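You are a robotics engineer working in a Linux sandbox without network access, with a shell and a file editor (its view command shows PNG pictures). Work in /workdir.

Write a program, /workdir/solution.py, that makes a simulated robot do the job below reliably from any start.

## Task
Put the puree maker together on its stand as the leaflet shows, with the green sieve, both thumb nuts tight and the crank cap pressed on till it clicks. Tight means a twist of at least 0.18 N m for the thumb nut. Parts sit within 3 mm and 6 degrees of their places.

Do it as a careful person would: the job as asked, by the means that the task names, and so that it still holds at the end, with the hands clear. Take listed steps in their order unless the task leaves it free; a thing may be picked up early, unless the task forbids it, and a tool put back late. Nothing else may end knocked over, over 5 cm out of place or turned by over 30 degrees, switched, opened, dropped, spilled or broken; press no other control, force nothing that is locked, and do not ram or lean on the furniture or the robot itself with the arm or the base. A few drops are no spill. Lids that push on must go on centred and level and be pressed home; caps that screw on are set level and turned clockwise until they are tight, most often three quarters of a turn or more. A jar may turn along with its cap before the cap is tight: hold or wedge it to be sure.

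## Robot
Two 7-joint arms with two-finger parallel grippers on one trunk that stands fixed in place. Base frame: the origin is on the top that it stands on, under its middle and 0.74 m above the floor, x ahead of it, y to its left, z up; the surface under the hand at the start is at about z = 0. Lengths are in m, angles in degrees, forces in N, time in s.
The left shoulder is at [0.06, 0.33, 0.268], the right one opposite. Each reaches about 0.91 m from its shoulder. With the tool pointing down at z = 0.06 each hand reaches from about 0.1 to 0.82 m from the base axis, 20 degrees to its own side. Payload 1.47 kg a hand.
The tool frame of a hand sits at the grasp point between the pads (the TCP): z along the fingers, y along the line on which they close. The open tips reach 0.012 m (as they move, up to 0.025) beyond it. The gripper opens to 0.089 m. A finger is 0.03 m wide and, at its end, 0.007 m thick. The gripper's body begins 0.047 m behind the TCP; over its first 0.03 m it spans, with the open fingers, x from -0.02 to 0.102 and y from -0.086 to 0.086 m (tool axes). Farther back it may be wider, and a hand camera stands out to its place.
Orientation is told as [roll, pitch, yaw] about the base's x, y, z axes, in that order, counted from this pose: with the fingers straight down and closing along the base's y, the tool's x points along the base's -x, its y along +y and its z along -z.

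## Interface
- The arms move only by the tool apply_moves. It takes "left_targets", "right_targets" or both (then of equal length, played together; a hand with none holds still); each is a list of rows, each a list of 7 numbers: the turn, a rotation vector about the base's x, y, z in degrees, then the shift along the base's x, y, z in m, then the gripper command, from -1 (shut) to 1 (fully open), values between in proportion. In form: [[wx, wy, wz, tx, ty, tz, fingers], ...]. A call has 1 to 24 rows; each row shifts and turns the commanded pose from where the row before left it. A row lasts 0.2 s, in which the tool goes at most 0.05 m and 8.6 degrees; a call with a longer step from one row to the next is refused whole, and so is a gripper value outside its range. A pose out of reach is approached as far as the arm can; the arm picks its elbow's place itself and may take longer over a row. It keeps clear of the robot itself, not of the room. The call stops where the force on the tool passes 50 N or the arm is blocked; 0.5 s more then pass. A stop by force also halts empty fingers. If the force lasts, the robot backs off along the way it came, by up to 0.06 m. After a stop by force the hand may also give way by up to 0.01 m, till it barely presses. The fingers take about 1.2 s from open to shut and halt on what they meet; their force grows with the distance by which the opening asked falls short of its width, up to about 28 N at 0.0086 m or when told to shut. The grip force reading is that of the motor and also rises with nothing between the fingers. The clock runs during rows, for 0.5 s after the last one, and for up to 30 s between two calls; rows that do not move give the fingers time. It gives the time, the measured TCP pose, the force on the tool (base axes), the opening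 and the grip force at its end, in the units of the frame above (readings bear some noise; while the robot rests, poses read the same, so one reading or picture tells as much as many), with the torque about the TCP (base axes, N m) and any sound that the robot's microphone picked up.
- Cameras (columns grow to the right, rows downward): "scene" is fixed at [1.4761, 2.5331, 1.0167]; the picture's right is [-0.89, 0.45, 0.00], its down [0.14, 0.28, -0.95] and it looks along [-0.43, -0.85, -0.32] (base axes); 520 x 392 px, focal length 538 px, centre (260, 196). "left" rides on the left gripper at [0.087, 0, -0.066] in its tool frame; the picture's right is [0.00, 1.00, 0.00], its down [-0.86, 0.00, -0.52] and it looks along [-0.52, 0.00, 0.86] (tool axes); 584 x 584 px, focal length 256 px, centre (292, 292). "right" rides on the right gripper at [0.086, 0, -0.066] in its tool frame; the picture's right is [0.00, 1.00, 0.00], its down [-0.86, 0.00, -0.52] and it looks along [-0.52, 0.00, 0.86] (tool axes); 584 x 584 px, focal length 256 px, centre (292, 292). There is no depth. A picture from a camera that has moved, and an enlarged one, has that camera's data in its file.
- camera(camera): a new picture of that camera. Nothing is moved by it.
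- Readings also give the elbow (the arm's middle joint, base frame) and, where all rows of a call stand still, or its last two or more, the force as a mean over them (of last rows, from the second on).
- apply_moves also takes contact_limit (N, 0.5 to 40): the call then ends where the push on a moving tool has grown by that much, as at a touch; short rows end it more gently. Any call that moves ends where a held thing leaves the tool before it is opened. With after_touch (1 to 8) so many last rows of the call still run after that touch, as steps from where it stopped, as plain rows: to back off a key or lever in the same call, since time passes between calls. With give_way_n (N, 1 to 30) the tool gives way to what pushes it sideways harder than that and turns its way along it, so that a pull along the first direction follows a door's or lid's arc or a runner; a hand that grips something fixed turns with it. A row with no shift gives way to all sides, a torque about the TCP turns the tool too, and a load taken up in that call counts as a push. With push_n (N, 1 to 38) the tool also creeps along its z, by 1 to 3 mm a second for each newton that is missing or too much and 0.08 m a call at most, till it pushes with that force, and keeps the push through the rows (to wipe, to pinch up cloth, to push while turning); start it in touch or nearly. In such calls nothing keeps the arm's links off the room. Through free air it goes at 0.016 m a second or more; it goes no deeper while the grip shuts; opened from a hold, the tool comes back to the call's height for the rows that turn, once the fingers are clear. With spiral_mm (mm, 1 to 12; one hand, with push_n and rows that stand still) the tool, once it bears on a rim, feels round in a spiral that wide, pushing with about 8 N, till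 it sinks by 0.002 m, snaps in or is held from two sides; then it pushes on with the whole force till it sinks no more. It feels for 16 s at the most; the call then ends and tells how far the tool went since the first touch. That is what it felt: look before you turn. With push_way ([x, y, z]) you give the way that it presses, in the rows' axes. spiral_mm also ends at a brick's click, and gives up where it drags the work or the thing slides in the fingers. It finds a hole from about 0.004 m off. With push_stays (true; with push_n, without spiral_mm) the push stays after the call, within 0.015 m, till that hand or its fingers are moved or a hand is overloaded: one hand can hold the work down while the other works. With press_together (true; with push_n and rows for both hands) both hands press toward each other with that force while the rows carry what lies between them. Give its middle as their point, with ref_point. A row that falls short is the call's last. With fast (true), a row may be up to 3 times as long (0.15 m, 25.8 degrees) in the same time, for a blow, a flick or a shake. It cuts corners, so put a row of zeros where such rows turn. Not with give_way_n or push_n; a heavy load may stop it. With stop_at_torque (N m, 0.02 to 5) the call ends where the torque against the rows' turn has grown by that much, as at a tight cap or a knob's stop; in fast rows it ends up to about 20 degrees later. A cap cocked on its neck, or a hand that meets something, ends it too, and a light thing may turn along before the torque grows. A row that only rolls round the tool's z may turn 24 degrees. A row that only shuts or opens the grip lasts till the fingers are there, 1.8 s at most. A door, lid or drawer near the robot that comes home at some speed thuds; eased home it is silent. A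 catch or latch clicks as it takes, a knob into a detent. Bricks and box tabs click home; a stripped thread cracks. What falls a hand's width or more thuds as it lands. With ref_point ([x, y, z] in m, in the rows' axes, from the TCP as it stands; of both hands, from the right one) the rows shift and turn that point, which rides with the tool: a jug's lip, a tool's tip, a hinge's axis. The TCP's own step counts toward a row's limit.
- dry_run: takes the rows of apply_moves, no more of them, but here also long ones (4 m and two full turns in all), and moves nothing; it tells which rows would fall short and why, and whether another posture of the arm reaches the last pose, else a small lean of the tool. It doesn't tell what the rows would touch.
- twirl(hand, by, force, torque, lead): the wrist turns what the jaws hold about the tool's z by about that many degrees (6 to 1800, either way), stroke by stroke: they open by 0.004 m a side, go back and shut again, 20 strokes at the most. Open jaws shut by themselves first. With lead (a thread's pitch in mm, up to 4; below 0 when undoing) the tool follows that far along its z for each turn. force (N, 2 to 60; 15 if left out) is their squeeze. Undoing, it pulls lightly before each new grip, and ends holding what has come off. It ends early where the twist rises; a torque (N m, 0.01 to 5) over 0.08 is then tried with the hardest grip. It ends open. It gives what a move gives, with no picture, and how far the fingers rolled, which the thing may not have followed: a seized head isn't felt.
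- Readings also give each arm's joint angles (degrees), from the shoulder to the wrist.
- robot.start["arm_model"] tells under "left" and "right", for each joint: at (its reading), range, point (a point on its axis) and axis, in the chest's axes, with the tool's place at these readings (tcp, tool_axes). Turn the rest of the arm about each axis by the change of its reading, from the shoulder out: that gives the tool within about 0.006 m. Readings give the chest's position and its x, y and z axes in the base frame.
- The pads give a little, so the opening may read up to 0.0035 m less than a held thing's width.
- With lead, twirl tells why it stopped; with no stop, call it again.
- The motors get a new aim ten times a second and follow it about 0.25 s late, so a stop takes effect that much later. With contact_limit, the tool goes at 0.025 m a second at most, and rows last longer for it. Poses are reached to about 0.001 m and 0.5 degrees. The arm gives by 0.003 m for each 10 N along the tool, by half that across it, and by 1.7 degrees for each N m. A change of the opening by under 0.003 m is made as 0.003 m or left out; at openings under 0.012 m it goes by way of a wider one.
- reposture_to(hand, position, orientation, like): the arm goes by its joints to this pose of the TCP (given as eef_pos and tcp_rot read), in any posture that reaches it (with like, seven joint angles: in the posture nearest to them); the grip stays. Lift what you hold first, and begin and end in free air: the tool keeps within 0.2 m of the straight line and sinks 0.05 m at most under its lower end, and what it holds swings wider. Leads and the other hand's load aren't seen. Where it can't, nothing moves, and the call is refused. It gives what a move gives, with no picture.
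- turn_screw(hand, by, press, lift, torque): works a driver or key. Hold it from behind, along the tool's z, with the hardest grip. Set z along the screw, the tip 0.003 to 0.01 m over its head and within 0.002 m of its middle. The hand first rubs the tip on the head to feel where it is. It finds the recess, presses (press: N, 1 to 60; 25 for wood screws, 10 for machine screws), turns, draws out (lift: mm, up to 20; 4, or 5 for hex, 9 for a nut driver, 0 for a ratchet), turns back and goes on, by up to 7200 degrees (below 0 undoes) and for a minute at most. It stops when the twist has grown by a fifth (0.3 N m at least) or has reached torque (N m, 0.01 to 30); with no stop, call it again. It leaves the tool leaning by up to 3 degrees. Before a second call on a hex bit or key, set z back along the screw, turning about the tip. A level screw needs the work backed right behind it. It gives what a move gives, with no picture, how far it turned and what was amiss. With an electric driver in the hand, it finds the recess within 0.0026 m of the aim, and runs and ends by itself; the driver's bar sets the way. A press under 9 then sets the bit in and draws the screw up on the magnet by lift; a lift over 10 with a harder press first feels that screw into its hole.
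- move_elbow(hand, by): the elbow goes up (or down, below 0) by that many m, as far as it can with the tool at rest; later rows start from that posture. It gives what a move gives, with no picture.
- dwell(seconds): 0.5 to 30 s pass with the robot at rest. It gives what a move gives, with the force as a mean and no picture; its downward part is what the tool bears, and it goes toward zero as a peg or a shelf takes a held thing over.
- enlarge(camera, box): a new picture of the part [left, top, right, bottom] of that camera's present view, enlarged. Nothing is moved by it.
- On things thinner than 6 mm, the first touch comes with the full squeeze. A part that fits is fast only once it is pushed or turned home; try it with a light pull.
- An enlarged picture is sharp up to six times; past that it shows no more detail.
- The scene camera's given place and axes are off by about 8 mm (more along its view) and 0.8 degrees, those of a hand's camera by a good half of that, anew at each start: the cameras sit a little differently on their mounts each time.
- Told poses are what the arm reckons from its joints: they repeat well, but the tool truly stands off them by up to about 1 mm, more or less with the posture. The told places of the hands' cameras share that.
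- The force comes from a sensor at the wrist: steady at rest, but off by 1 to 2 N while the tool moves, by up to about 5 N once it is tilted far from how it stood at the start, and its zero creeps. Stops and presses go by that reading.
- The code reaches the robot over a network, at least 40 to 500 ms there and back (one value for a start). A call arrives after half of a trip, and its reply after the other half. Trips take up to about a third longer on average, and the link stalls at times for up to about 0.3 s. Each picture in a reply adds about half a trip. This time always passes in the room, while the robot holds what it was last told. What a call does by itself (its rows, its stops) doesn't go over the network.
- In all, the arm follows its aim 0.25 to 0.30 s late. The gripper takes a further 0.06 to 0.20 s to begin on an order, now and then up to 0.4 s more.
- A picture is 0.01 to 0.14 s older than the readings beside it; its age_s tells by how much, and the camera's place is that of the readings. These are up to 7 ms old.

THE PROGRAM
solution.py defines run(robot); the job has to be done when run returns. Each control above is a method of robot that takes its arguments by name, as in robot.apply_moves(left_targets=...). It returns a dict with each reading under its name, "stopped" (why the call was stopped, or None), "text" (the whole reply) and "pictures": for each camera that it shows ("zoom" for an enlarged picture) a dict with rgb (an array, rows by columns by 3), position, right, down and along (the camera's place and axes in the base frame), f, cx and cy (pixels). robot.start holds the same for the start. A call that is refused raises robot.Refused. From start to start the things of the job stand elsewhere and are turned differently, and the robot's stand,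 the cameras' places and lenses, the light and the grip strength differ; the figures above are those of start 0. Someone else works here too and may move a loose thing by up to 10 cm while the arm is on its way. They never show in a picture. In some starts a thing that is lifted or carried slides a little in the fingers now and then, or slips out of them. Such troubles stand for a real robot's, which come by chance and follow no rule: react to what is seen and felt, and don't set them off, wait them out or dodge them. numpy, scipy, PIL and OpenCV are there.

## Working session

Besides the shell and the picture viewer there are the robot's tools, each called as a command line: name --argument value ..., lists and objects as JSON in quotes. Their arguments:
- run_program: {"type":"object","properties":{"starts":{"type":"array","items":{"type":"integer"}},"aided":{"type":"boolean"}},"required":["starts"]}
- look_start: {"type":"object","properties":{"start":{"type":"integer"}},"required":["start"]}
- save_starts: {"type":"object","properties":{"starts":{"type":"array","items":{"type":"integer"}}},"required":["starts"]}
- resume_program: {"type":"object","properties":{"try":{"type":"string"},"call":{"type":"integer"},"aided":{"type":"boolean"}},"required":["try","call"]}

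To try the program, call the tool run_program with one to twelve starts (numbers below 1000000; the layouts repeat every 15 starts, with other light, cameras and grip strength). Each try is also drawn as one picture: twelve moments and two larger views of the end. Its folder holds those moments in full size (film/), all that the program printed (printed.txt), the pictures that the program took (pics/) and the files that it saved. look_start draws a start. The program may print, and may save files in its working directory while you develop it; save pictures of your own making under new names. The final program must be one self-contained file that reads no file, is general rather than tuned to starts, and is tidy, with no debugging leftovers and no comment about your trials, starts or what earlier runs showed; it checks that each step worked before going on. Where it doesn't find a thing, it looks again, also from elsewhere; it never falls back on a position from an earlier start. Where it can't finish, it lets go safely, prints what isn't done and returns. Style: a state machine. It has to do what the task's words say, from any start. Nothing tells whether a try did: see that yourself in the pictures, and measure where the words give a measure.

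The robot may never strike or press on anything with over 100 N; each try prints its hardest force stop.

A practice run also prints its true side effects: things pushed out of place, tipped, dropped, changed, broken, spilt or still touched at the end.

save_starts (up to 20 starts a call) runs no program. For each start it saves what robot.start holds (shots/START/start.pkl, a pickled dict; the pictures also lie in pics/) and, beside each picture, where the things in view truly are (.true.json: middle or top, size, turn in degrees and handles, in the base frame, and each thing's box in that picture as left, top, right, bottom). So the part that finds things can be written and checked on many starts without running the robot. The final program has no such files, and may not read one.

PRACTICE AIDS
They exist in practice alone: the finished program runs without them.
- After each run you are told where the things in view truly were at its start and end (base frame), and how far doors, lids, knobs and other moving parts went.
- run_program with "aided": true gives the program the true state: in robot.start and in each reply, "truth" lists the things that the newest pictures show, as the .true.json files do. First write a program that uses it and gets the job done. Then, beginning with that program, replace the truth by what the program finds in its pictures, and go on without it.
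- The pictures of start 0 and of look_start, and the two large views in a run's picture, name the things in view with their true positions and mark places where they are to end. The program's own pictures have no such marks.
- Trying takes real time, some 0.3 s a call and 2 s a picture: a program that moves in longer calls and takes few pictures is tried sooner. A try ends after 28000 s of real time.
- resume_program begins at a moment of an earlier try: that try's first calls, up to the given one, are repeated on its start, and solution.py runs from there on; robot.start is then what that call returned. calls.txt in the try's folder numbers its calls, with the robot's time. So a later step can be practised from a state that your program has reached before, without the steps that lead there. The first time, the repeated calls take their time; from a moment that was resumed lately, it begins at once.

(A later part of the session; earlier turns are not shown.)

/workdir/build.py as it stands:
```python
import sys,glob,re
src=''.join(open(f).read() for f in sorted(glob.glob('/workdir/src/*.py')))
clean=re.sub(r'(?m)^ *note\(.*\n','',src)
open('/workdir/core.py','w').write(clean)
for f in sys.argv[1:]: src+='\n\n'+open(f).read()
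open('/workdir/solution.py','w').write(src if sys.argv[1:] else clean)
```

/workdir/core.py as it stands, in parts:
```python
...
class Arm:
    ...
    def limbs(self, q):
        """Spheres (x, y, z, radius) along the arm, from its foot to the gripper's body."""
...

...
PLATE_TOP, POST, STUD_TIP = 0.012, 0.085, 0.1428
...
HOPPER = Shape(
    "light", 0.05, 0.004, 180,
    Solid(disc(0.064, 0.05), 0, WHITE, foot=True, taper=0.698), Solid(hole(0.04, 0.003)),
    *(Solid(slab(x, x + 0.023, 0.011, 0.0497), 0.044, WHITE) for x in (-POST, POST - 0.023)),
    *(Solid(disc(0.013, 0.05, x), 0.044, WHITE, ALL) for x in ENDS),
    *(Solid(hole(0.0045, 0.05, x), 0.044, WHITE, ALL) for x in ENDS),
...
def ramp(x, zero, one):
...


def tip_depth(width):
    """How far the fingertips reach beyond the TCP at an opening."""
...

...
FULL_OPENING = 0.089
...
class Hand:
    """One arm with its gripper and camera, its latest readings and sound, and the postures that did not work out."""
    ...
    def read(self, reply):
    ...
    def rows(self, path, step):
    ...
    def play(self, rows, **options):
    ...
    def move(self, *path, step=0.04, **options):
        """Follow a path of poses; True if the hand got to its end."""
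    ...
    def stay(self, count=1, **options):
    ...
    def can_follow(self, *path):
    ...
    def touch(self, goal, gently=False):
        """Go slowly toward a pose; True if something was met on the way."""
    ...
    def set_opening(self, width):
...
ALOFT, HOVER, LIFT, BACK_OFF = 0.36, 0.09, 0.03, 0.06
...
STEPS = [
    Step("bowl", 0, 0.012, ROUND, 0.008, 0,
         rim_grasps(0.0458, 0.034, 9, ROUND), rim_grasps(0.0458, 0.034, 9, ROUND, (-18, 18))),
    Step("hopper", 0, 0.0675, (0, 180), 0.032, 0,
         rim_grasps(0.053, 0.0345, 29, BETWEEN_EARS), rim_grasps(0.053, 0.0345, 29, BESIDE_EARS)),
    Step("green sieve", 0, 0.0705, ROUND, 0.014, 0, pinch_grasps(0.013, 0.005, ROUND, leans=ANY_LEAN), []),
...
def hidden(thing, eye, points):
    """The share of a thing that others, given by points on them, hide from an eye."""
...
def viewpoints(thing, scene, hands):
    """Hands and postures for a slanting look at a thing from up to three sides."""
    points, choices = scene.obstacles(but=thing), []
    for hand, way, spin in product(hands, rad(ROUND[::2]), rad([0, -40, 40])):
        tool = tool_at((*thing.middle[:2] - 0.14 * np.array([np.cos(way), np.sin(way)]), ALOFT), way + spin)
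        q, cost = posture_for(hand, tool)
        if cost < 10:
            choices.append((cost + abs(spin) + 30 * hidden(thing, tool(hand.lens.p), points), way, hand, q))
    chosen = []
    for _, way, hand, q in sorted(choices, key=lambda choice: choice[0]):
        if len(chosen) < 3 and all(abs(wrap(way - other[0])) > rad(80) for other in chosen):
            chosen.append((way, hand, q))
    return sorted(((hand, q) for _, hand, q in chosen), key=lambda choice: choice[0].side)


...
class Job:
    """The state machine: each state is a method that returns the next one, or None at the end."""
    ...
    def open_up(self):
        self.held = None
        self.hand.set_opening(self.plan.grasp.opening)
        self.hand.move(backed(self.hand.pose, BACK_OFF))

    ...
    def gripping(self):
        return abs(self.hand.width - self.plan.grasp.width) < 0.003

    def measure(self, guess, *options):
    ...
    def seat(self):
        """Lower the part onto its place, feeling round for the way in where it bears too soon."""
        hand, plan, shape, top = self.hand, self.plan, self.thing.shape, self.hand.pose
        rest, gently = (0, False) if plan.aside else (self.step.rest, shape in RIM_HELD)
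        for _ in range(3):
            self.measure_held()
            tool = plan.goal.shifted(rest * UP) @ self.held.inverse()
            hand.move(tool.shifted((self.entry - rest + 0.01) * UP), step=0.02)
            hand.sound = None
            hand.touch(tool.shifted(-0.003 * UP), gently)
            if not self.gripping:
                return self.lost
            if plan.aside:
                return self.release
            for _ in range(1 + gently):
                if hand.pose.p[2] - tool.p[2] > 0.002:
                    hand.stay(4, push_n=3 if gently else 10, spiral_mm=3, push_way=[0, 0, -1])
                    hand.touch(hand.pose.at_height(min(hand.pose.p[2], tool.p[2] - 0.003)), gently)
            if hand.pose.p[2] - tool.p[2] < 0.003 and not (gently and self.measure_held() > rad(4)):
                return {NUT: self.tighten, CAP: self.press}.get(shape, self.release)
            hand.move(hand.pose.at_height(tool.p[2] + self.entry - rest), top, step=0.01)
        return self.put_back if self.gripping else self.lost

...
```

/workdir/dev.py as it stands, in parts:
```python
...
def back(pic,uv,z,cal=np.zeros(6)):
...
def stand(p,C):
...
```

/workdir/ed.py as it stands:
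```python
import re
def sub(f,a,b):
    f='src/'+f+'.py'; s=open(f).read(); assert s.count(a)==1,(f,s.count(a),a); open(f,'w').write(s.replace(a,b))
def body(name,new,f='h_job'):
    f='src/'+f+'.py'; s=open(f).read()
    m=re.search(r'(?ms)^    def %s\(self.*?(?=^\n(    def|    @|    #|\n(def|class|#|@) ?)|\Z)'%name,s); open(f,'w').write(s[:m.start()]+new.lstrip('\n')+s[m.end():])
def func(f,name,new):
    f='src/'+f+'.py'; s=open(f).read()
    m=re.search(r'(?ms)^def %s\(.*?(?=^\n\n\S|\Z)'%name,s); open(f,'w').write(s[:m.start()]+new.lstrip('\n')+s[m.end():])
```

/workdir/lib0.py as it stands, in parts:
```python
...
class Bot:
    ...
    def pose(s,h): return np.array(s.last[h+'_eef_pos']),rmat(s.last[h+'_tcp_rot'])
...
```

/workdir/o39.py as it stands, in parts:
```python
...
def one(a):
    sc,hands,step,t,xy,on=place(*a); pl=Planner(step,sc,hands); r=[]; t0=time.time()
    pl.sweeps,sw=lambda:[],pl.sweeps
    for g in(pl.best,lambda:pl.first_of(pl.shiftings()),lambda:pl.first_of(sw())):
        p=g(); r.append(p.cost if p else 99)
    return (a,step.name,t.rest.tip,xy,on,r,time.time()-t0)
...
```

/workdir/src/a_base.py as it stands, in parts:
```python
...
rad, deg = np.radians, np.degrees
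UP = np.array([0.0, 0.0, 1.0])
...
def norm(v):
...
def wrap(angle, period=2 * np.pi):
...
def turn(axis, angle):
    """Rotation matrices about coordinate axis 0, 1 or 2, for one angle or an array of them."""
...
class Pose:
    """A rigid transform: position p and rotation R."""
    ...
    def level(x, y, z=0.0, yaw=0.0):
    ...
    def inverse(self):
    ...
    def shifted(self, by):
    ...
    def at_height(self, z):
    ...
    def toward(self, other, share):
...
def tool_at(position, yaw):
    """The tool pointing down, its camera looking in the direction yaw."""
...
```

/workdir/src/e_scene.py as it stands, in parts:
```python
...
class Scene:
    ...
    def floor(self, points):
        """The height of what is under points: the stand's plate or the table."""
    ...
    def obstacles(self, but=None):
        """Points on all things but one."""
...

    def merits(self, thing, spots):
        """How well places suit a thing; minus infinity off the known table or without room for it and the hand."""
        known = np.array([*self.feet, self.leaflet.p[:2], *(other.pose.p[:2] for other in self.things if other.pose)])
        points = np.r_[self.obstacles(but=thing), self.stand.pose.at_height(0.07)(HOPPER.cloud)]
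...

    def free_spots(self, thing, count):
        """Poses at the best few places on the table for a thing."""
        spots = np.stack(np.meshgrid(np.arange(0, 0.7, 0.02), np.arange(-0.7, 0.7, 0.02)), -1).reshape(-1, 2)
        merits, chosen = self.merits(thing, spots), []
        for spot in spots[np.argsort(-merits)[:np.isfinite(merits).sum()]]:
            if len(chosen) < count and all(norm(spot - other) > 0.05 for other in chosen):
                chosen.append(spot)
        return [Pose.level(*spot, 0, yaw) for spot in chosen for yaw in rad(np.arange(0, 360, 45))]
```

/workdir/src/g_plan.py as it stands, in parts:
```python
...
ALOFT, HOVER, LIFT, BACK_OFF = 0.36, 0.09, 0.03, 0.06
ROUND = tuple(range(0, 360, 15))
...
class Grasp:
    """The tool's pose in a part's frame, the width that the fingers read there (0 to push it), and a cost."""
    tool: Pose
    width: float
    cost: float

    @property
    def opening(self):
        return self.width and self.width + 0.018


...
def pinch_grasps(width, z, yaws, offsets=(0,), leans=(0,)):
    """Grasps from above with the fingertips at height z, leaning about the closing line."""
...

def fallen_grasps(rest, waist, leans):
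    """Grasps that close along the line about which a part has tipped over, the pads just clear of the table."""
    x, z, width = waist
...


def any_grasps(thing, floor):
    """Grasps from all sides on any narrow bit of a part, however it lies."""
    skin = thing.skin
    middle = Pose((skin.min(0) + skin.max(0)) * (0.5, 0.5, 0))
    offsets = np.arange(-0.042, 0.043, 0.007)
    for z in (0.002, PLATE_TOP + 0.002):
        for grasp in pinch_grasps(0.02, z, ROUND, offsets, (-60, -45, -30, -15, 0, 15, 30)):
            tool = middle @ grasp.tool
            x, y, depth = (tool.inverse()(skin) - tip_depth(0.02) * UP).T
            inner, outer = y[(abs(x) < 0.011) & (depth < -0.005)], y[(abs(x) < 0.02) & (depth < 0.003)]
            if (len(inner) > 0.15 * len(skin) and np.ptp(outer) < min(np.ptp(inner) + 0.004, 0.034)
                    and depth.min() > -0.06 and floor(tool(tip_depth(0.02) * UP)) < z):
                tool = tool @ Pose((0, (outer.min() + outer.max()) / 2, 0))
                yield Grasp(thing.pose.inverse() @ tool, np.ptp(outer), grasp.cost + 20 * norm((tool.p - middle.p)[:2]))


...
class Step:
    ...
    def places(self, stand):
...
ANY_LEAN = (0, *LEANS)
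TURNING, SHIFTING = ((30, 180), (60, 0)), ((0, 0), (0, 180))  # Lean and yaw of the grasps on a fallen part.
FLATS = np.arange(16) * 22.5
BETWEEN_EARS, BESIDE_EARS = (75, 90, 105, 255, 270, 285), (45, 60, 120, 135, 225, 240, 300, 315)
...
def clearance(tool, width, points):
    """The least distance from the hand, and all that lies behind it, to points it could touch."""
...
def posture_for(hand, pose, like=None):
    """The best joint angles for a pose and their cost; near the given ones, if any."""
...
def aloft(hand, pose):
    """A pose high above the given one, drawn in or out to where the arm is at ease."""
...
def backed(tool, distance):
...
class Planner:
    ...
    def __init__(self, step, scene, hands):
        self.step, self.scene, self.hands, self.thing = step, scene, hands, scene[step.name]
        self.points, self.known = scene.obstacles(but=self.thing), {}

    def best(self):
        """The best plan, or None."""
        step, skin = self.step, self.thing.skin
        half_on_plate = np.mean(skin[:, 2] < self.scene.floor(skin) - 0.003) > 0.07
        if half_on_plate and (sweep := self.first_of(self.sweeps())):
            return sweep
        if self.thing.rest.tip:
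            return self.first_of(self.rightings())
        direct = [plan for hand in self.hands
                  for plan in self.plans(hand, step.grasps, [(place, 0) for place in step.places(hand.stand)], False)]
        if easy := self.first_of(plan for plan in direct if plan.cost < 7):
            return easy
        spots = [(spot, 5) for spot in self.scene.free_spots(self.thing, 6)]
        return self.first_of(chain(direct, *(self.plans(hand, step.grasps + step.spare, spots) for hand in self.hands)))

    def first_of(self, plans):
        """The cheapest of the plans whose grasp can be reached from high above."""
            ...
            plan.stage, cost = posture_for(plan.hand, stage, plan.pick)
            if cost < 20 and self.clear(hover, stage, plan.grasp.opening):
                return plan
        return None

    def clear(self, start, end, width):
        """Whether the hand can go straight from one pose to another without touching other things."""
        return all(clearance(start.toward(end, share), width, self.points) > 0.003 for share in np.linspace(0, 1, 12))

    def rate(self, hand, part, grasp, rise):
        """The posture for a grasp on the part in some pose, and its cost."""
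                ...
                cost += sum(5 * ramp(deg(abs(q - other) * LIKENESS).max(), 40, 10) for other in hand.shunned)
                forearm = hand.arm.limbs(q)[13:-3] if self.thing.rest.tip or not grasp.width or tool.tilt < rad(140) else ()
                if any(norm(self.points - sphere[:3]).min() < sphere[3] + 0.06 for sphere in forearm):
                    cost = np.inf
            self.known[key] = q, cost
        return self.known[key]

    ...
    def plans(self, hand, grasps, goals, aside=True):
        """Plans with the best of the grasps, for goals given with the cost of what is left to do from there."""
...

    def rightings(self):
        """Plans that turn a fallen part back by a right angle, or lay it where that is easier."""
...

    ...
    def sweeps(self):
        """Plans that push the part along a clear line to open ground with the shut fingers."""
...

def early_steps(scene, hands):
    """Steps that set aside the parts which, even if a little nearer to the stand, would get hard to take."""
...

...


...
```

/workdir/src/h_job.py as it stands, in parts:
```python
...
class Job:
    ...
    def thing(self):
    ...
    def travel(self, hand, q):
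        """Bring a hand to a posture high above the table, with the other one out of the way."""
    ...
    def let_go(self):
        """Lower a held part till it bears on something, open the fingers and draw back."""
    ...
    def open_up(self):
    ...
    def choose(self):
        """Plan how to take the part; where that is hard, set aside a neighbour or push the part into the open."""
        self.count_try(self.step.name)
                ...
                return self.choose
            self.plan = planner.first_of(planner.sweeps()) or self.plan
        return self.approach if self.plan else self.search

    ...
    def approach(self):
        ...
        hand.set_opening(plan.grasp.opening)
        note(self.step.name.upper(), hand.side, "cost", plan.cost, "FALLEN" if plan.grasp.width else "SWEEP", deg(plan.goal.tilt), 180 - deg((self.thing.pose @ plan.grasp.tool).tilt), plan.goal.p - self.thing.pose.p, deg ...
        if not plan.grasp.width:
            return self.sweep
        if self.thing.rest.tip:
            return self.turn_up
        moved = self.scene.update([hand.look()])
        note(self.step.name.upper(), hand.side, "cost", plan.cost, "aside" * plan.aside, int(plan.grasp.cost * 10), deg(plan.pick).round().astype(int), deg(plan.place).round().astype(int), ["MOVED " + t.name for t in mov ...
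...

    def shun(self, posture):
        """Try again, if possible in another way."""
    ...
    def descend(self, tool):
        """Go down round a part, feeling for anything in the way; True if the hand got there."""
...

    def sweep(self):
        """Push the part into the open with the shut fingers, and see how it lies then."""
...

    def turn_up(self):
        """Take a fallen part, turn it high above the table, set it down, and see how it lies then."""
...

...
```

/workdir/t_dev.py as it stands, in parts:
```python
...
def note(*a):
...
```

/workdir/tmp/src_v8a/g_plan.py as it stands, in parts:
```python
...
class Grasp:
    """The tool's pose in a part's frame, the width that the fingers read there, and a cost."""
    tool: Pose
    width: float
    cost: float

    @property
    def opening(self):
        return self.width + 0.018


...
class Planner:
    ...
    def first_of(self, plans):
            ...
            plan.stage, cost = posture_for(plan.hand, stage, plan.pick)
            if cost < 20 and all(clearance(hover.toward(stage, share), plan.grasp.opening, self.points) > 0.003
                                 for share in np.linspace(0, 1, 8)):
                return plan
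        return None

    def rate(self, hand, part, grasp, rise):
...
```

```bash
cd /workdir; cp -r src tmp/src_v8_sweep; python3 - <<'E'
from ed import *
import re
s=open('src/g_plan.py').read()
a=s.index('    def rightings(self):'); b=s.index('def early_steps(')
s=s[:a]+'''    def open_ground(self, back):
        """Free places for the part, turned back by so many degrees, and the cost of righting it from there."""
        rest = self.thing.rest
        after = self.thing.shape.rest(rest.tip - back, rest.roll)
        then = list(product(self.hands, fallen_grasps(after, self.step.waist))) if after.tip > 70 else ()
        goals = [spot @ after.pose for spot in self.scene.free_spots(self.thing, 12)]
        return [(goal, min((6 + self.rate(hand, goal, grasp, 0.08)[1] for hand, grasp in then), default=0)
                 + 6 * (after.tip == 180)) for goal in goals]

    def rightings(self):
        """Plans that turn a fallen part back by a right angle."""
        rest, goals = self.thing.rest, self.open_ground(90)
        rolls = [Pose(R=turn(2, roll)) for roll in rad(FLATS if rest.tip == 180 else [0])]
        for hand, grasp, roll in product(self.hands, fallen_grasps(rest, self.step.waist), rolls):
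            drops = [(goal.shifted(0.015 * UP) @ roll.inverse(), cost) for goal, cost in goals]
            yield from self.plans(hand, [replace(grasp, tool=roll @ grasp.tool)], drops)

    def shiftings(self):
        """Plans that take the part anyhow and lay it in the open as it lies."""
        grasps, goals = list(any_grasps(self.thing, self.scene.floor)), self.open_ground(0)
        for hand in self.hands:
            yield from self.plans(hand, grasps, goals)


'''+s[b:]
open('src/g_plan.py','w').write(s)
func('g_plan','any_grasps','''
def any_grasps(thing, floor):
    """Grasps from all sides on any narrow bit of a part, however it lies."""
    skin, tip = thing.skin, tip_depth(0.02) * UP
    middle = Pose((skin.min(0) + skin.max(0)) * (0.5, 0.5, 0))
    for z in (0.002, PLATE_TOP + 0.002, 0.036):
        for grasp in pinch_grasps(0.02, z, ROUND, np.arange(-0.042, 0.043, 0.007), range(-60, 31, 15)):
            tool = middle @ grasp.tool
            x, y, depth = (tool.inverse()(skin) - tip).T
            between, beside = y[(abs(x) < 0.011) & (depth < -0.005)], y[(abs(x) < 0.02) & (depth < 0.003)]
            if len(between) > 0.15 * len(skin) and np.ptp(beside) < min(np.ptp(between) + 0.004, 0.034):
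                tool, width = tool @ Pose((0, (beside.min() + beside.max()) / 2, 0)), np.ptp(beside)
                if floor(tool(tip)) < z and clearance(tool, width + 0.018, skin) > 0.004:
                    yield Grasp(thing.pose.inverse() @ tool, width, grasp.cost, rough=True)
''')
func('g_plan','fallen_grasps','''
def fallen_grasps(rest, waist):
    """Grasps that close along the line about which a part has tipped over, the pads just clear of the table.

    They lean so that they still reach down when the part is turned back.
    """
    x, z, width = waist
    grip = rest.pose((x, 0, z))
    return [Grasp(rest.pose.inverse() @ Pose(grip, turn(1, lean)) @ tool_at((
        min(0, (grip[2] - 0.0015 - 0.005 * np.cos(lean)) / np.sin(lean) - 0.015), 0,
        tip_depth(width) - 0.005), yaw), width, 0, rough=True) for lean, yaw in rad([(30, 180), (60, 0)])]
''')
sub('g_plan','''TURNING, SHIFTING = ((30, 180), (60, 0)), ((0, 0), (0, 180))  # Lean and yaw of the grasps on a fallen part.
''','')
sub('g_plan','''    """The tool's pose in a part's frame, the width that the fingers read there (0 to push it), and a cost."""
    tool: Pose
    width: float
    cost: float
''','''    """The tool's pose in a part's frame, the width that the fingers read there, and a cost.

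    A rough grasp is taken without measuring, and only serves to lay the part down again.
    """
    tool: Pose
    width: float
    cost: float
    rough: bool = False
''')
sub('g_plan','return self.width and self.width + 0.018','return self.width + 0.018')
body('best','''
    def best(self):
        """The best plan, or None; the more roundabout kinds are only tried where there is no easy one."""
        step, skin = self.step, self.thing.skin
        half_on_plate = np.mean(skin[:, 2] < self.scene.floor(skin) - 0.003) > 0.07
        if half_on_plate and (plan := self.first_of(self.shiftings())):
            return plan
        if self.thing.rest.tip:
            direct, roundabout = list(self.rightings()), self.shiftings()
        else:
            direct = [plan for hand in self.hands for plan in self.plans(
                hand, step.grasps, [(place, 0) for place in step.places(hand.stand)], False)]
            roundabout = self.settings_aside()
        return self.first_of(plan for plan in direct if plan.cost < 7) or self.first_of(chain(direct, roundabout))
''','g_plan')
sub('g_plan','''    def open_ground(self, back):''','''    def settings_aside(self):
        """Plans that stand the part in the open."""
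        spots = [(spot, 5) for spot in self.scene.free_spots(self.thing, 6)]
        for hand in self.hands:
            yield from self.plans(hand, self.step.grasps + self.step.spare, spots)

    def open_ground(self, back):''')
sub('g_plan','''            if cost < 20 and self.clear(hover, stage, plan.grasp.opening):
                return plan
        return None

    def clear(self, start, end, width):
        """Whether the hand can go straight from one pose to another without touching other things."""
        return all(clearance(start.toward(end, share), width, self.points) > 0.003 for share in np.linspace(0, 1, 12))
''','''            if cost < 20 and all(clearance(hover.toward(stage, share), plan.grasp.opening, self.points) > 0.003
                                 for share in np.linspace(0, 1, 8)):
                return plan
        return None
''')
sub('g_plan','''                forearm = hand.arm.limbs(q)[13:-3] if self.thing.rest.tip or not grasp.width or tool.tilt < rad(140) else ()
                if any(norm(self.points - sphere[:3]).min() < sphere[3] + 0.06 for sphere in forearm):
                    cost = np.inf
''','''                if grasp.rough:
                    forearm = hand.arm.limbs(q)[13:-3]
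                    gap = (self.tree.query(forearm[:, :3])[0] - forearm[:, 3]).min()
                    cost += 10 * ramp(gap, 0.07, 0.045) if gap > 0.045 else np.inf
''')
sub('g_plan','''        self.points, self.known = scene.obstacles(but=self.thing), {}
''','''        self.points, self.known = scene.obstacles(but=self.thing), {}
        self.tree = cKDTree(self.points)
''')
sub('g_plan','''        return self.first_of(plan for plan in direct''','''        return self.first_of(plan for plan in direct''')
sub('g_plan','''self.first_of(self.shiftings())):
            return plan''','''self.first_of(self.shiftings())):
            return plan''')
# scene: fold merits back
s=open('src/e_scene.py').read(); a=s.index('    def merits(self')
s=s[:a]+'''    def free_spots(self, thing, count):
        """Poses at the best few places on the table with room all round for a thing and the hand."""
        known = np.array([*self.feet, self.leaflet.p[:2], *(other.pose.p[:2] for other in self.things if other.pose)])
        spots = np.stack(np.meshgrid(np.arange(0, 0.7, 0.02), np.arange(-0.7, 0.7, 0.02)), -1).reshape(-1, 2)
        spots = spots[Delaunay(known).find_simplex(spots) >= 0]
        points = np.r_[self.obstacles(but=thing), self.stand.pose.at_height(0.07)(HOPPER.cloud)]
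        room = np.min([cKDTree(points[points[:, 2] > z, :2]).query(spots)[0] - max(thing.shape.radius + 0.025, need)
                       for z, need in ((-1, 0.05), (0.06, 0.09))], 0)
        reach = np.min([abs(norm(spots - foot) - 0.38) for foot in self.feet], 0)
        merit = 4 * np.minimum(room, 0.03) - reach - 0.3 * norm(spots - self.stand.pose.p[:2])
        chosen = []
        for spot in spots[np.argsort(-merit)][room[np.argsort(-merit)] > -0.015]:
            if len(chosen) < count and all(norm(spot - other) > 0.05 for other in chosen):
                chosen.append(spot)
        return [Pose.level(*spot, 0, yaw) for spot in chosen for yaw in rad(np.arange(0, 360, 45))]
'''
open('src/e_scene.py','w').write(s)
# job
s=open('src/h_job.py').read(); a=s.index('    def sweep(self'); b=s.index('    def turn_up(self'); s=s[:a]+s[b:]; open('src/h_job.py','w').write(s)
sub('h_job','planner.first_of(planner.sweeps()) or self.plan','planner.first_of(planner.shiftings()) or self.plan')
sub('h_job','set aside a neighbour or push the part into the open','set aside a neighbour or draw the part into the open')
sub('h_job','''"FALLEN" if plan.grasp.width else "SWEEP", deg(plan.goal.tilt), 180 - deg((self.thing.pose @ plan.grasp.tool).tilt), plan.goal.p - self.thing.pose.p,''','''"FALLEN", deg(self.thing.pose.tilt), deg(plan.goal.tilt), "lean", 180 - deg((self.thing.pose @ plan.grasp.tool).tilt), plan.grasp.width, plan.goal.p,''')
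sub('h_job',''' if self.thing.rest.tip or not plan.grasp.width else None
        if not plan.grasp.width:
            return self.sweep
        if self.thing.rest.tip:
            return self.turn_up
''',''' if plan.grasp.rough else None
        if plan.grasp.rough:
            return self.relay
''')
body('turn_up','''
    def relay(self):
        """Take a part that lies badly, turn it high above the table, lay it down, and see how it lies then."""
        hand, plan = self.hand, self.plan
        tool, goal = self.thing.pose @ plan.grasp.tool, plan.goal @ plan.grasp.tool
        hover = backed(tool, HOVER)
        over, cost = posture_for(hand, aloft(hand, goal).shifted(0.04 * UP), plan.place)
        if cost > 20:
            return self.shun(plan.place)
        if not (hand.can_follow(hover, tool, hover, aloft(hand, hover)) and hand.move(hover)):
            return self.shun(plan.pick)
        if self.descend(tool):
            hand.set_opening(0)
            note("  TURN", hand.width)
        if hand.grip == -1 and hand.width > 0.004:
            self.held = plan.grasp.tool.inverse()
            hand.move(tool.shifted(0.005 * UP), hover, step=0.02)
            for q, down, above in ((over, goal, goal.shifted(0.1 * UP)), (plan.stage, tool, hover)):
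                if (self.travel(hand, q) and hand.can_follow(above, down, backed(down, HOVER))
                        and hand.move(above) and hand.move(above.toward(down, 0.75), step=0.02)):
                    hand.touch(down.shifted(-0.02 * UP))
                    self.open_up(HOVER)
                    return self.search
                hand.shunned.append(plan.place)
        self.let_go()
        return self.search
''')
E
grep -n "open_up\|let_go" src/h_job.py
```

```text
41:                self.let_go()
88:    def let_go(self):
93:        self.open_up()
95:    def open_up(self):
319:                    self.open_up(HOVER)
322:        self.let_go()
347:        self.open_up()
397:            self.open_up()
445:        self.open_up()
464:        self.open_up()
```

```bash
cd /workdir; export OMP_NUM_THREADS=1 OPENBLAS_NUM_THREADS=1; python3 - <<'E'
from ed import *
body('relay','''
    def relay(self):
        """Take a part that lies badly, turn it high above the table, lay it down, and see how it lies then."""
        hand, plan = self.hand, self.plan
        tool, goal = self.thing.pose @ plan.grasp.tool, plan.goal @ plan.grasp.tool
        hover = backed(tool, HOVER)
        over, cost = posture_for(hand, aloft(hand, goal).shifted(0.04 * UP), plan.place)
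        if cost > 20:
            return self.shun(plan.place)
        if not (hand.can_follow(hover, tool, hover, aloft(hand, hover)) and hand.move(hover)):
            return self.shun(plan.pick)
        if self.descend(tool):
            hand.set_opening(0)
            note("  TURN", hand.width)
        if self.gripping:
            self.held = plan.grasp.tool.inverse()
            hand.move(tool.shifted(0.005 * UP), hover, step=0.02)
            for q, high, low in ((over, goal.shifted(0.1 * UP), goal.shifted(LIFT * UP)), (plan.stage, hover, tool)):
                if (self.travel(hand, q) and hand.can_follow(high, low, low.shifted(-LIFT * UP))
                        and hand.move(high) and not hand.touch(low)):
                    break
                hand.shunned.append(plan.place)
        self.let_go()
        return self.search
''')
sub('h_job','''        return abs(self.hand.width - self.plan.grasp.width) < 0.003
''','''        grasp, width = self.plan.grasp, self.hand.width
        return 0.004 < width < grasp.width + 0.01 if grasp.rough else abs(width - grasp.width) < 0.003
''')
sub('h_job','self.hand.move(backed(self.hand.pose, BACK_OFF))','self.hand.move(backed(self.hand.pose, HOVER if self.plan.grasp.rough else BACK_OFF))')
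sub('h_job','hand.can_follow(high, low, low.shifted(-LIFT * UP))','hand.can_follow(high, low, backed(low, HOVER))')
# viewpoints: no blind views
sub('g_plan','''        if cost < 10:
            choices.append((cost + abs(spin) + 30 * hidden(thing, tool(hand.lens.p), points), way, hand, q))
    chosen = []
    for _, way, hand, q in sorted(choices, key=lambda choice: choice[0]):
        if len(chosen) < 3 and all(abs(wrap(way - other[0])) > rad(80) for other in chosen):
''','''        if cost < 10:
            choices.append((cost + abs(spin) + 30 * hidden(thing, tool(hand.lens.p), points), way, hand, q))
    choices.sort(key=lambda choice: choice[0])
    chosen = []
    for apart, (cost, way, hand, q) in product(rad([80, 50]), choices):
        if len(chosen) < 3 and cost < choices[0][0] + 12 and all(abs(wrap(way - other[0])) > apart for other in chosen):
''')
E
python3 build.py t_dev.py; python3 o37.py new3 new; sed -i 's/    pl.sweeps,sw=.*//; s/for g in(pl.best,lambda:pl.first_of(pl.shiftings()),lambda:pl.first_of(sw())):/for g in(pl.best,lambda:pl.first_of(pl.shiftings()) if r[0]>25 else None,lambda:None):/' o39.py; timeout 400 python3 o39.py 70 | tail -32
```

```text
78 26.92
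024_120 first t 90 [ 0.064 -0.004] 1.0 [26. 26. 99.] 5
024_117 first t 180 [-0.023  0.06 ] 0.7 [17. 99. 99.] 5
024_115 first t 0 [0.043 0.051] 1.0 [ 9. 99. 99.] 0
021_54 crank c 180 [-0.061 -0.027] 1.0 [99 99 99] 3
024_119 crank c 180 [ 0.049 -0.046] 1.0 [99 99 99] 3
024_112 first t 90 [0.031 0.062] 0.6 [10. 99. 99.] 6
021_53 crank 0 [ 0.055 -0.044] 1.0 [99 99 99] 1
024_114 first t 90 [ 0.066 -0.032] 1.0 [99 99 99] 3
021_56 first t 0 [ 0.057 -0.05 ] 1.0 [38. 99. 99.] 1
021_45 crank c 180 [-0.074  0.02 ] 1.0 [99 99 99] 3
021_56 crank c 0 [-0.004 -0.084] 0.0 [99. 21. 99.] 3
021_45 crank 90 [-0.067  0.052] 0.4 [17. 99. 99.] 1
024_115 crank c 90 [-0.063  0.065] 0.6 [ 8. 99. 99.] 7
024_113 crank 0 [-0.068 -0.062] 0.3 [12. 99. 99.] 1
024_117 first t 0 [-0.007 -0.094] 0.0 [99 99 99] 1
024_118 crank 154 [-0.093 -0.022] 0.8 [99 99 99] 2
021_46 crank 0 [-0.09   0.034] 0.6 [ 8. 99. 99.] 1
021_52 crank 154 [ 0.028 -0.093] 0.1 [67. 67. 99.] 3
024_119 crank 90 [0.066 0.084] 0.3 [10. 99. 99.] 4
021_54 crank c 180 [-0.091 -0.06 ] 0.7 [ 8. 99. 99.] 5
021_54 crank c 0 [-0.104  0.047] 0.8 [ 8. 99. 99.] 1
021_57 first t 90 [0.107 0.042] 0.8 [ 9. 99. 99.] 6
021_56 crank c 180 [-0.102 -0.059] 0.5 [ 8. 99. 99.] 8
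024_120 crank 154 [-0.129  0.025] 0.2 [ 3. 99. 99.] 0
024_105 crank 90 [-0.132  0.023] 0.3 [ 8. 99. 99.] 3
024_118 crank c 180 [-0.115 -0.075] 0.0 [99 99 99] 3
024_117 crank 154 [-0.119  0.068] 0.5 [ 8. 99. 99.] 3
024_105 crank 90 [-0.124  0.064] 0.3 [ 6. 99. 99.] 3
024_121 crank 90 [-0.143  0.031] 0.0 [ 1. 99. 99.] 0
021_50 crank 90 [0.139 0.046] 0.0 [99 99 99] 1
30 [0.7   0.067 0.   ] 0.7333333333333333 0.7 0.7333333333333333
40 [0.9   0.025 0.   ] 0.925 0.9 0.925
```

```bash
cd /workdir; python3 - <<'E'
from ed import *
sub('h_job','''            hand.sound = None
            hand.touch(tool.shifted(-0.003 * UP), gently)
''','''            hand.sound = None
            if self.gripping:
                hand.touch(tool.shifted(-0.003 * UP), gently)
''')
E
cat > t_drop2.py <<'E'
_rng=np.random.default_rng(int(_os.getpid())+7); _done=set(); _pend=[None]; _watch=[0]
_names=[s.name for s in STEPS]
_which=set(_rng.choice(_names[:5],2,replace=False))|set(_rng.choice(_names[5:],3,replace=False))
NM={'green sieve':'fine sieve','first thumb nut':'thumb nut','second thumb nut':'thumb nut','bowl':'puree bowl','hopper':'puree hopper','paddle':'puree paddle','crank':'puree crank'}
_carry=Job.carry
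def _carry2(j):
    if j.step.name in _which and j.step.name not in _done and not j.plan.aside:
        _done.add(j.step.name); u=_rng.uniform()
        _pend[0]=(0.03,_rng.uniform(.35,1)) if u<.65 else (0.03,1) if u<.82 else (0.02,1)
    return _carry(j)
Job.carry=_carry2
_move=Hand.move
def _move2(h,*path,step=0.04,**k):
    if not(_pend[0] and step==_pend[0][0]): return _move(h,*path,step=step,**k)
    f=_pend[0][1]; _pend[0]=None; j=_JOB[0]; rows=h.rows(path,step); n=int(f*len(rows))
    h.grip=float(2*(h.width+.02)/FULL_OPENING-1)
    tail=[r[:6]+[h.grip] for r in (rows[n:]+[[0]*7]*3)[:3]]
    h.play(rows[:n]+tail); h.stay(3); _watch[0]=6
    note('DROPPED',j.step.name,'low' if step==.02 else f,'at',h.stand.inverse()((h.pose@j.held).p)); return False
Hand.move=_move2
_lk=Hand.look
def _lk2(h,*a,**k):
    v=_lk(h,*a,**k); j=_JOB[0]
    if _watch[0]:
        T=[t for t in j.robot.truth or [] if t['name']==NM.get(j.step.name,j.step.name)]; _watch[0]-=1
        if T: _watch[0]=0; note('  TRUTH',[(h.stand.inverse()(t['centre']),t['tilt']) for t in T])
    return v
Hand.look=_lk2
_ex=Job.examine
def _ex2(j):
    _watch[0]=3; return _ex(j)
Job.examine=_ex2
E
python3 build.py t_dev.py t_drop2.py
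```

```text
(no output)
```

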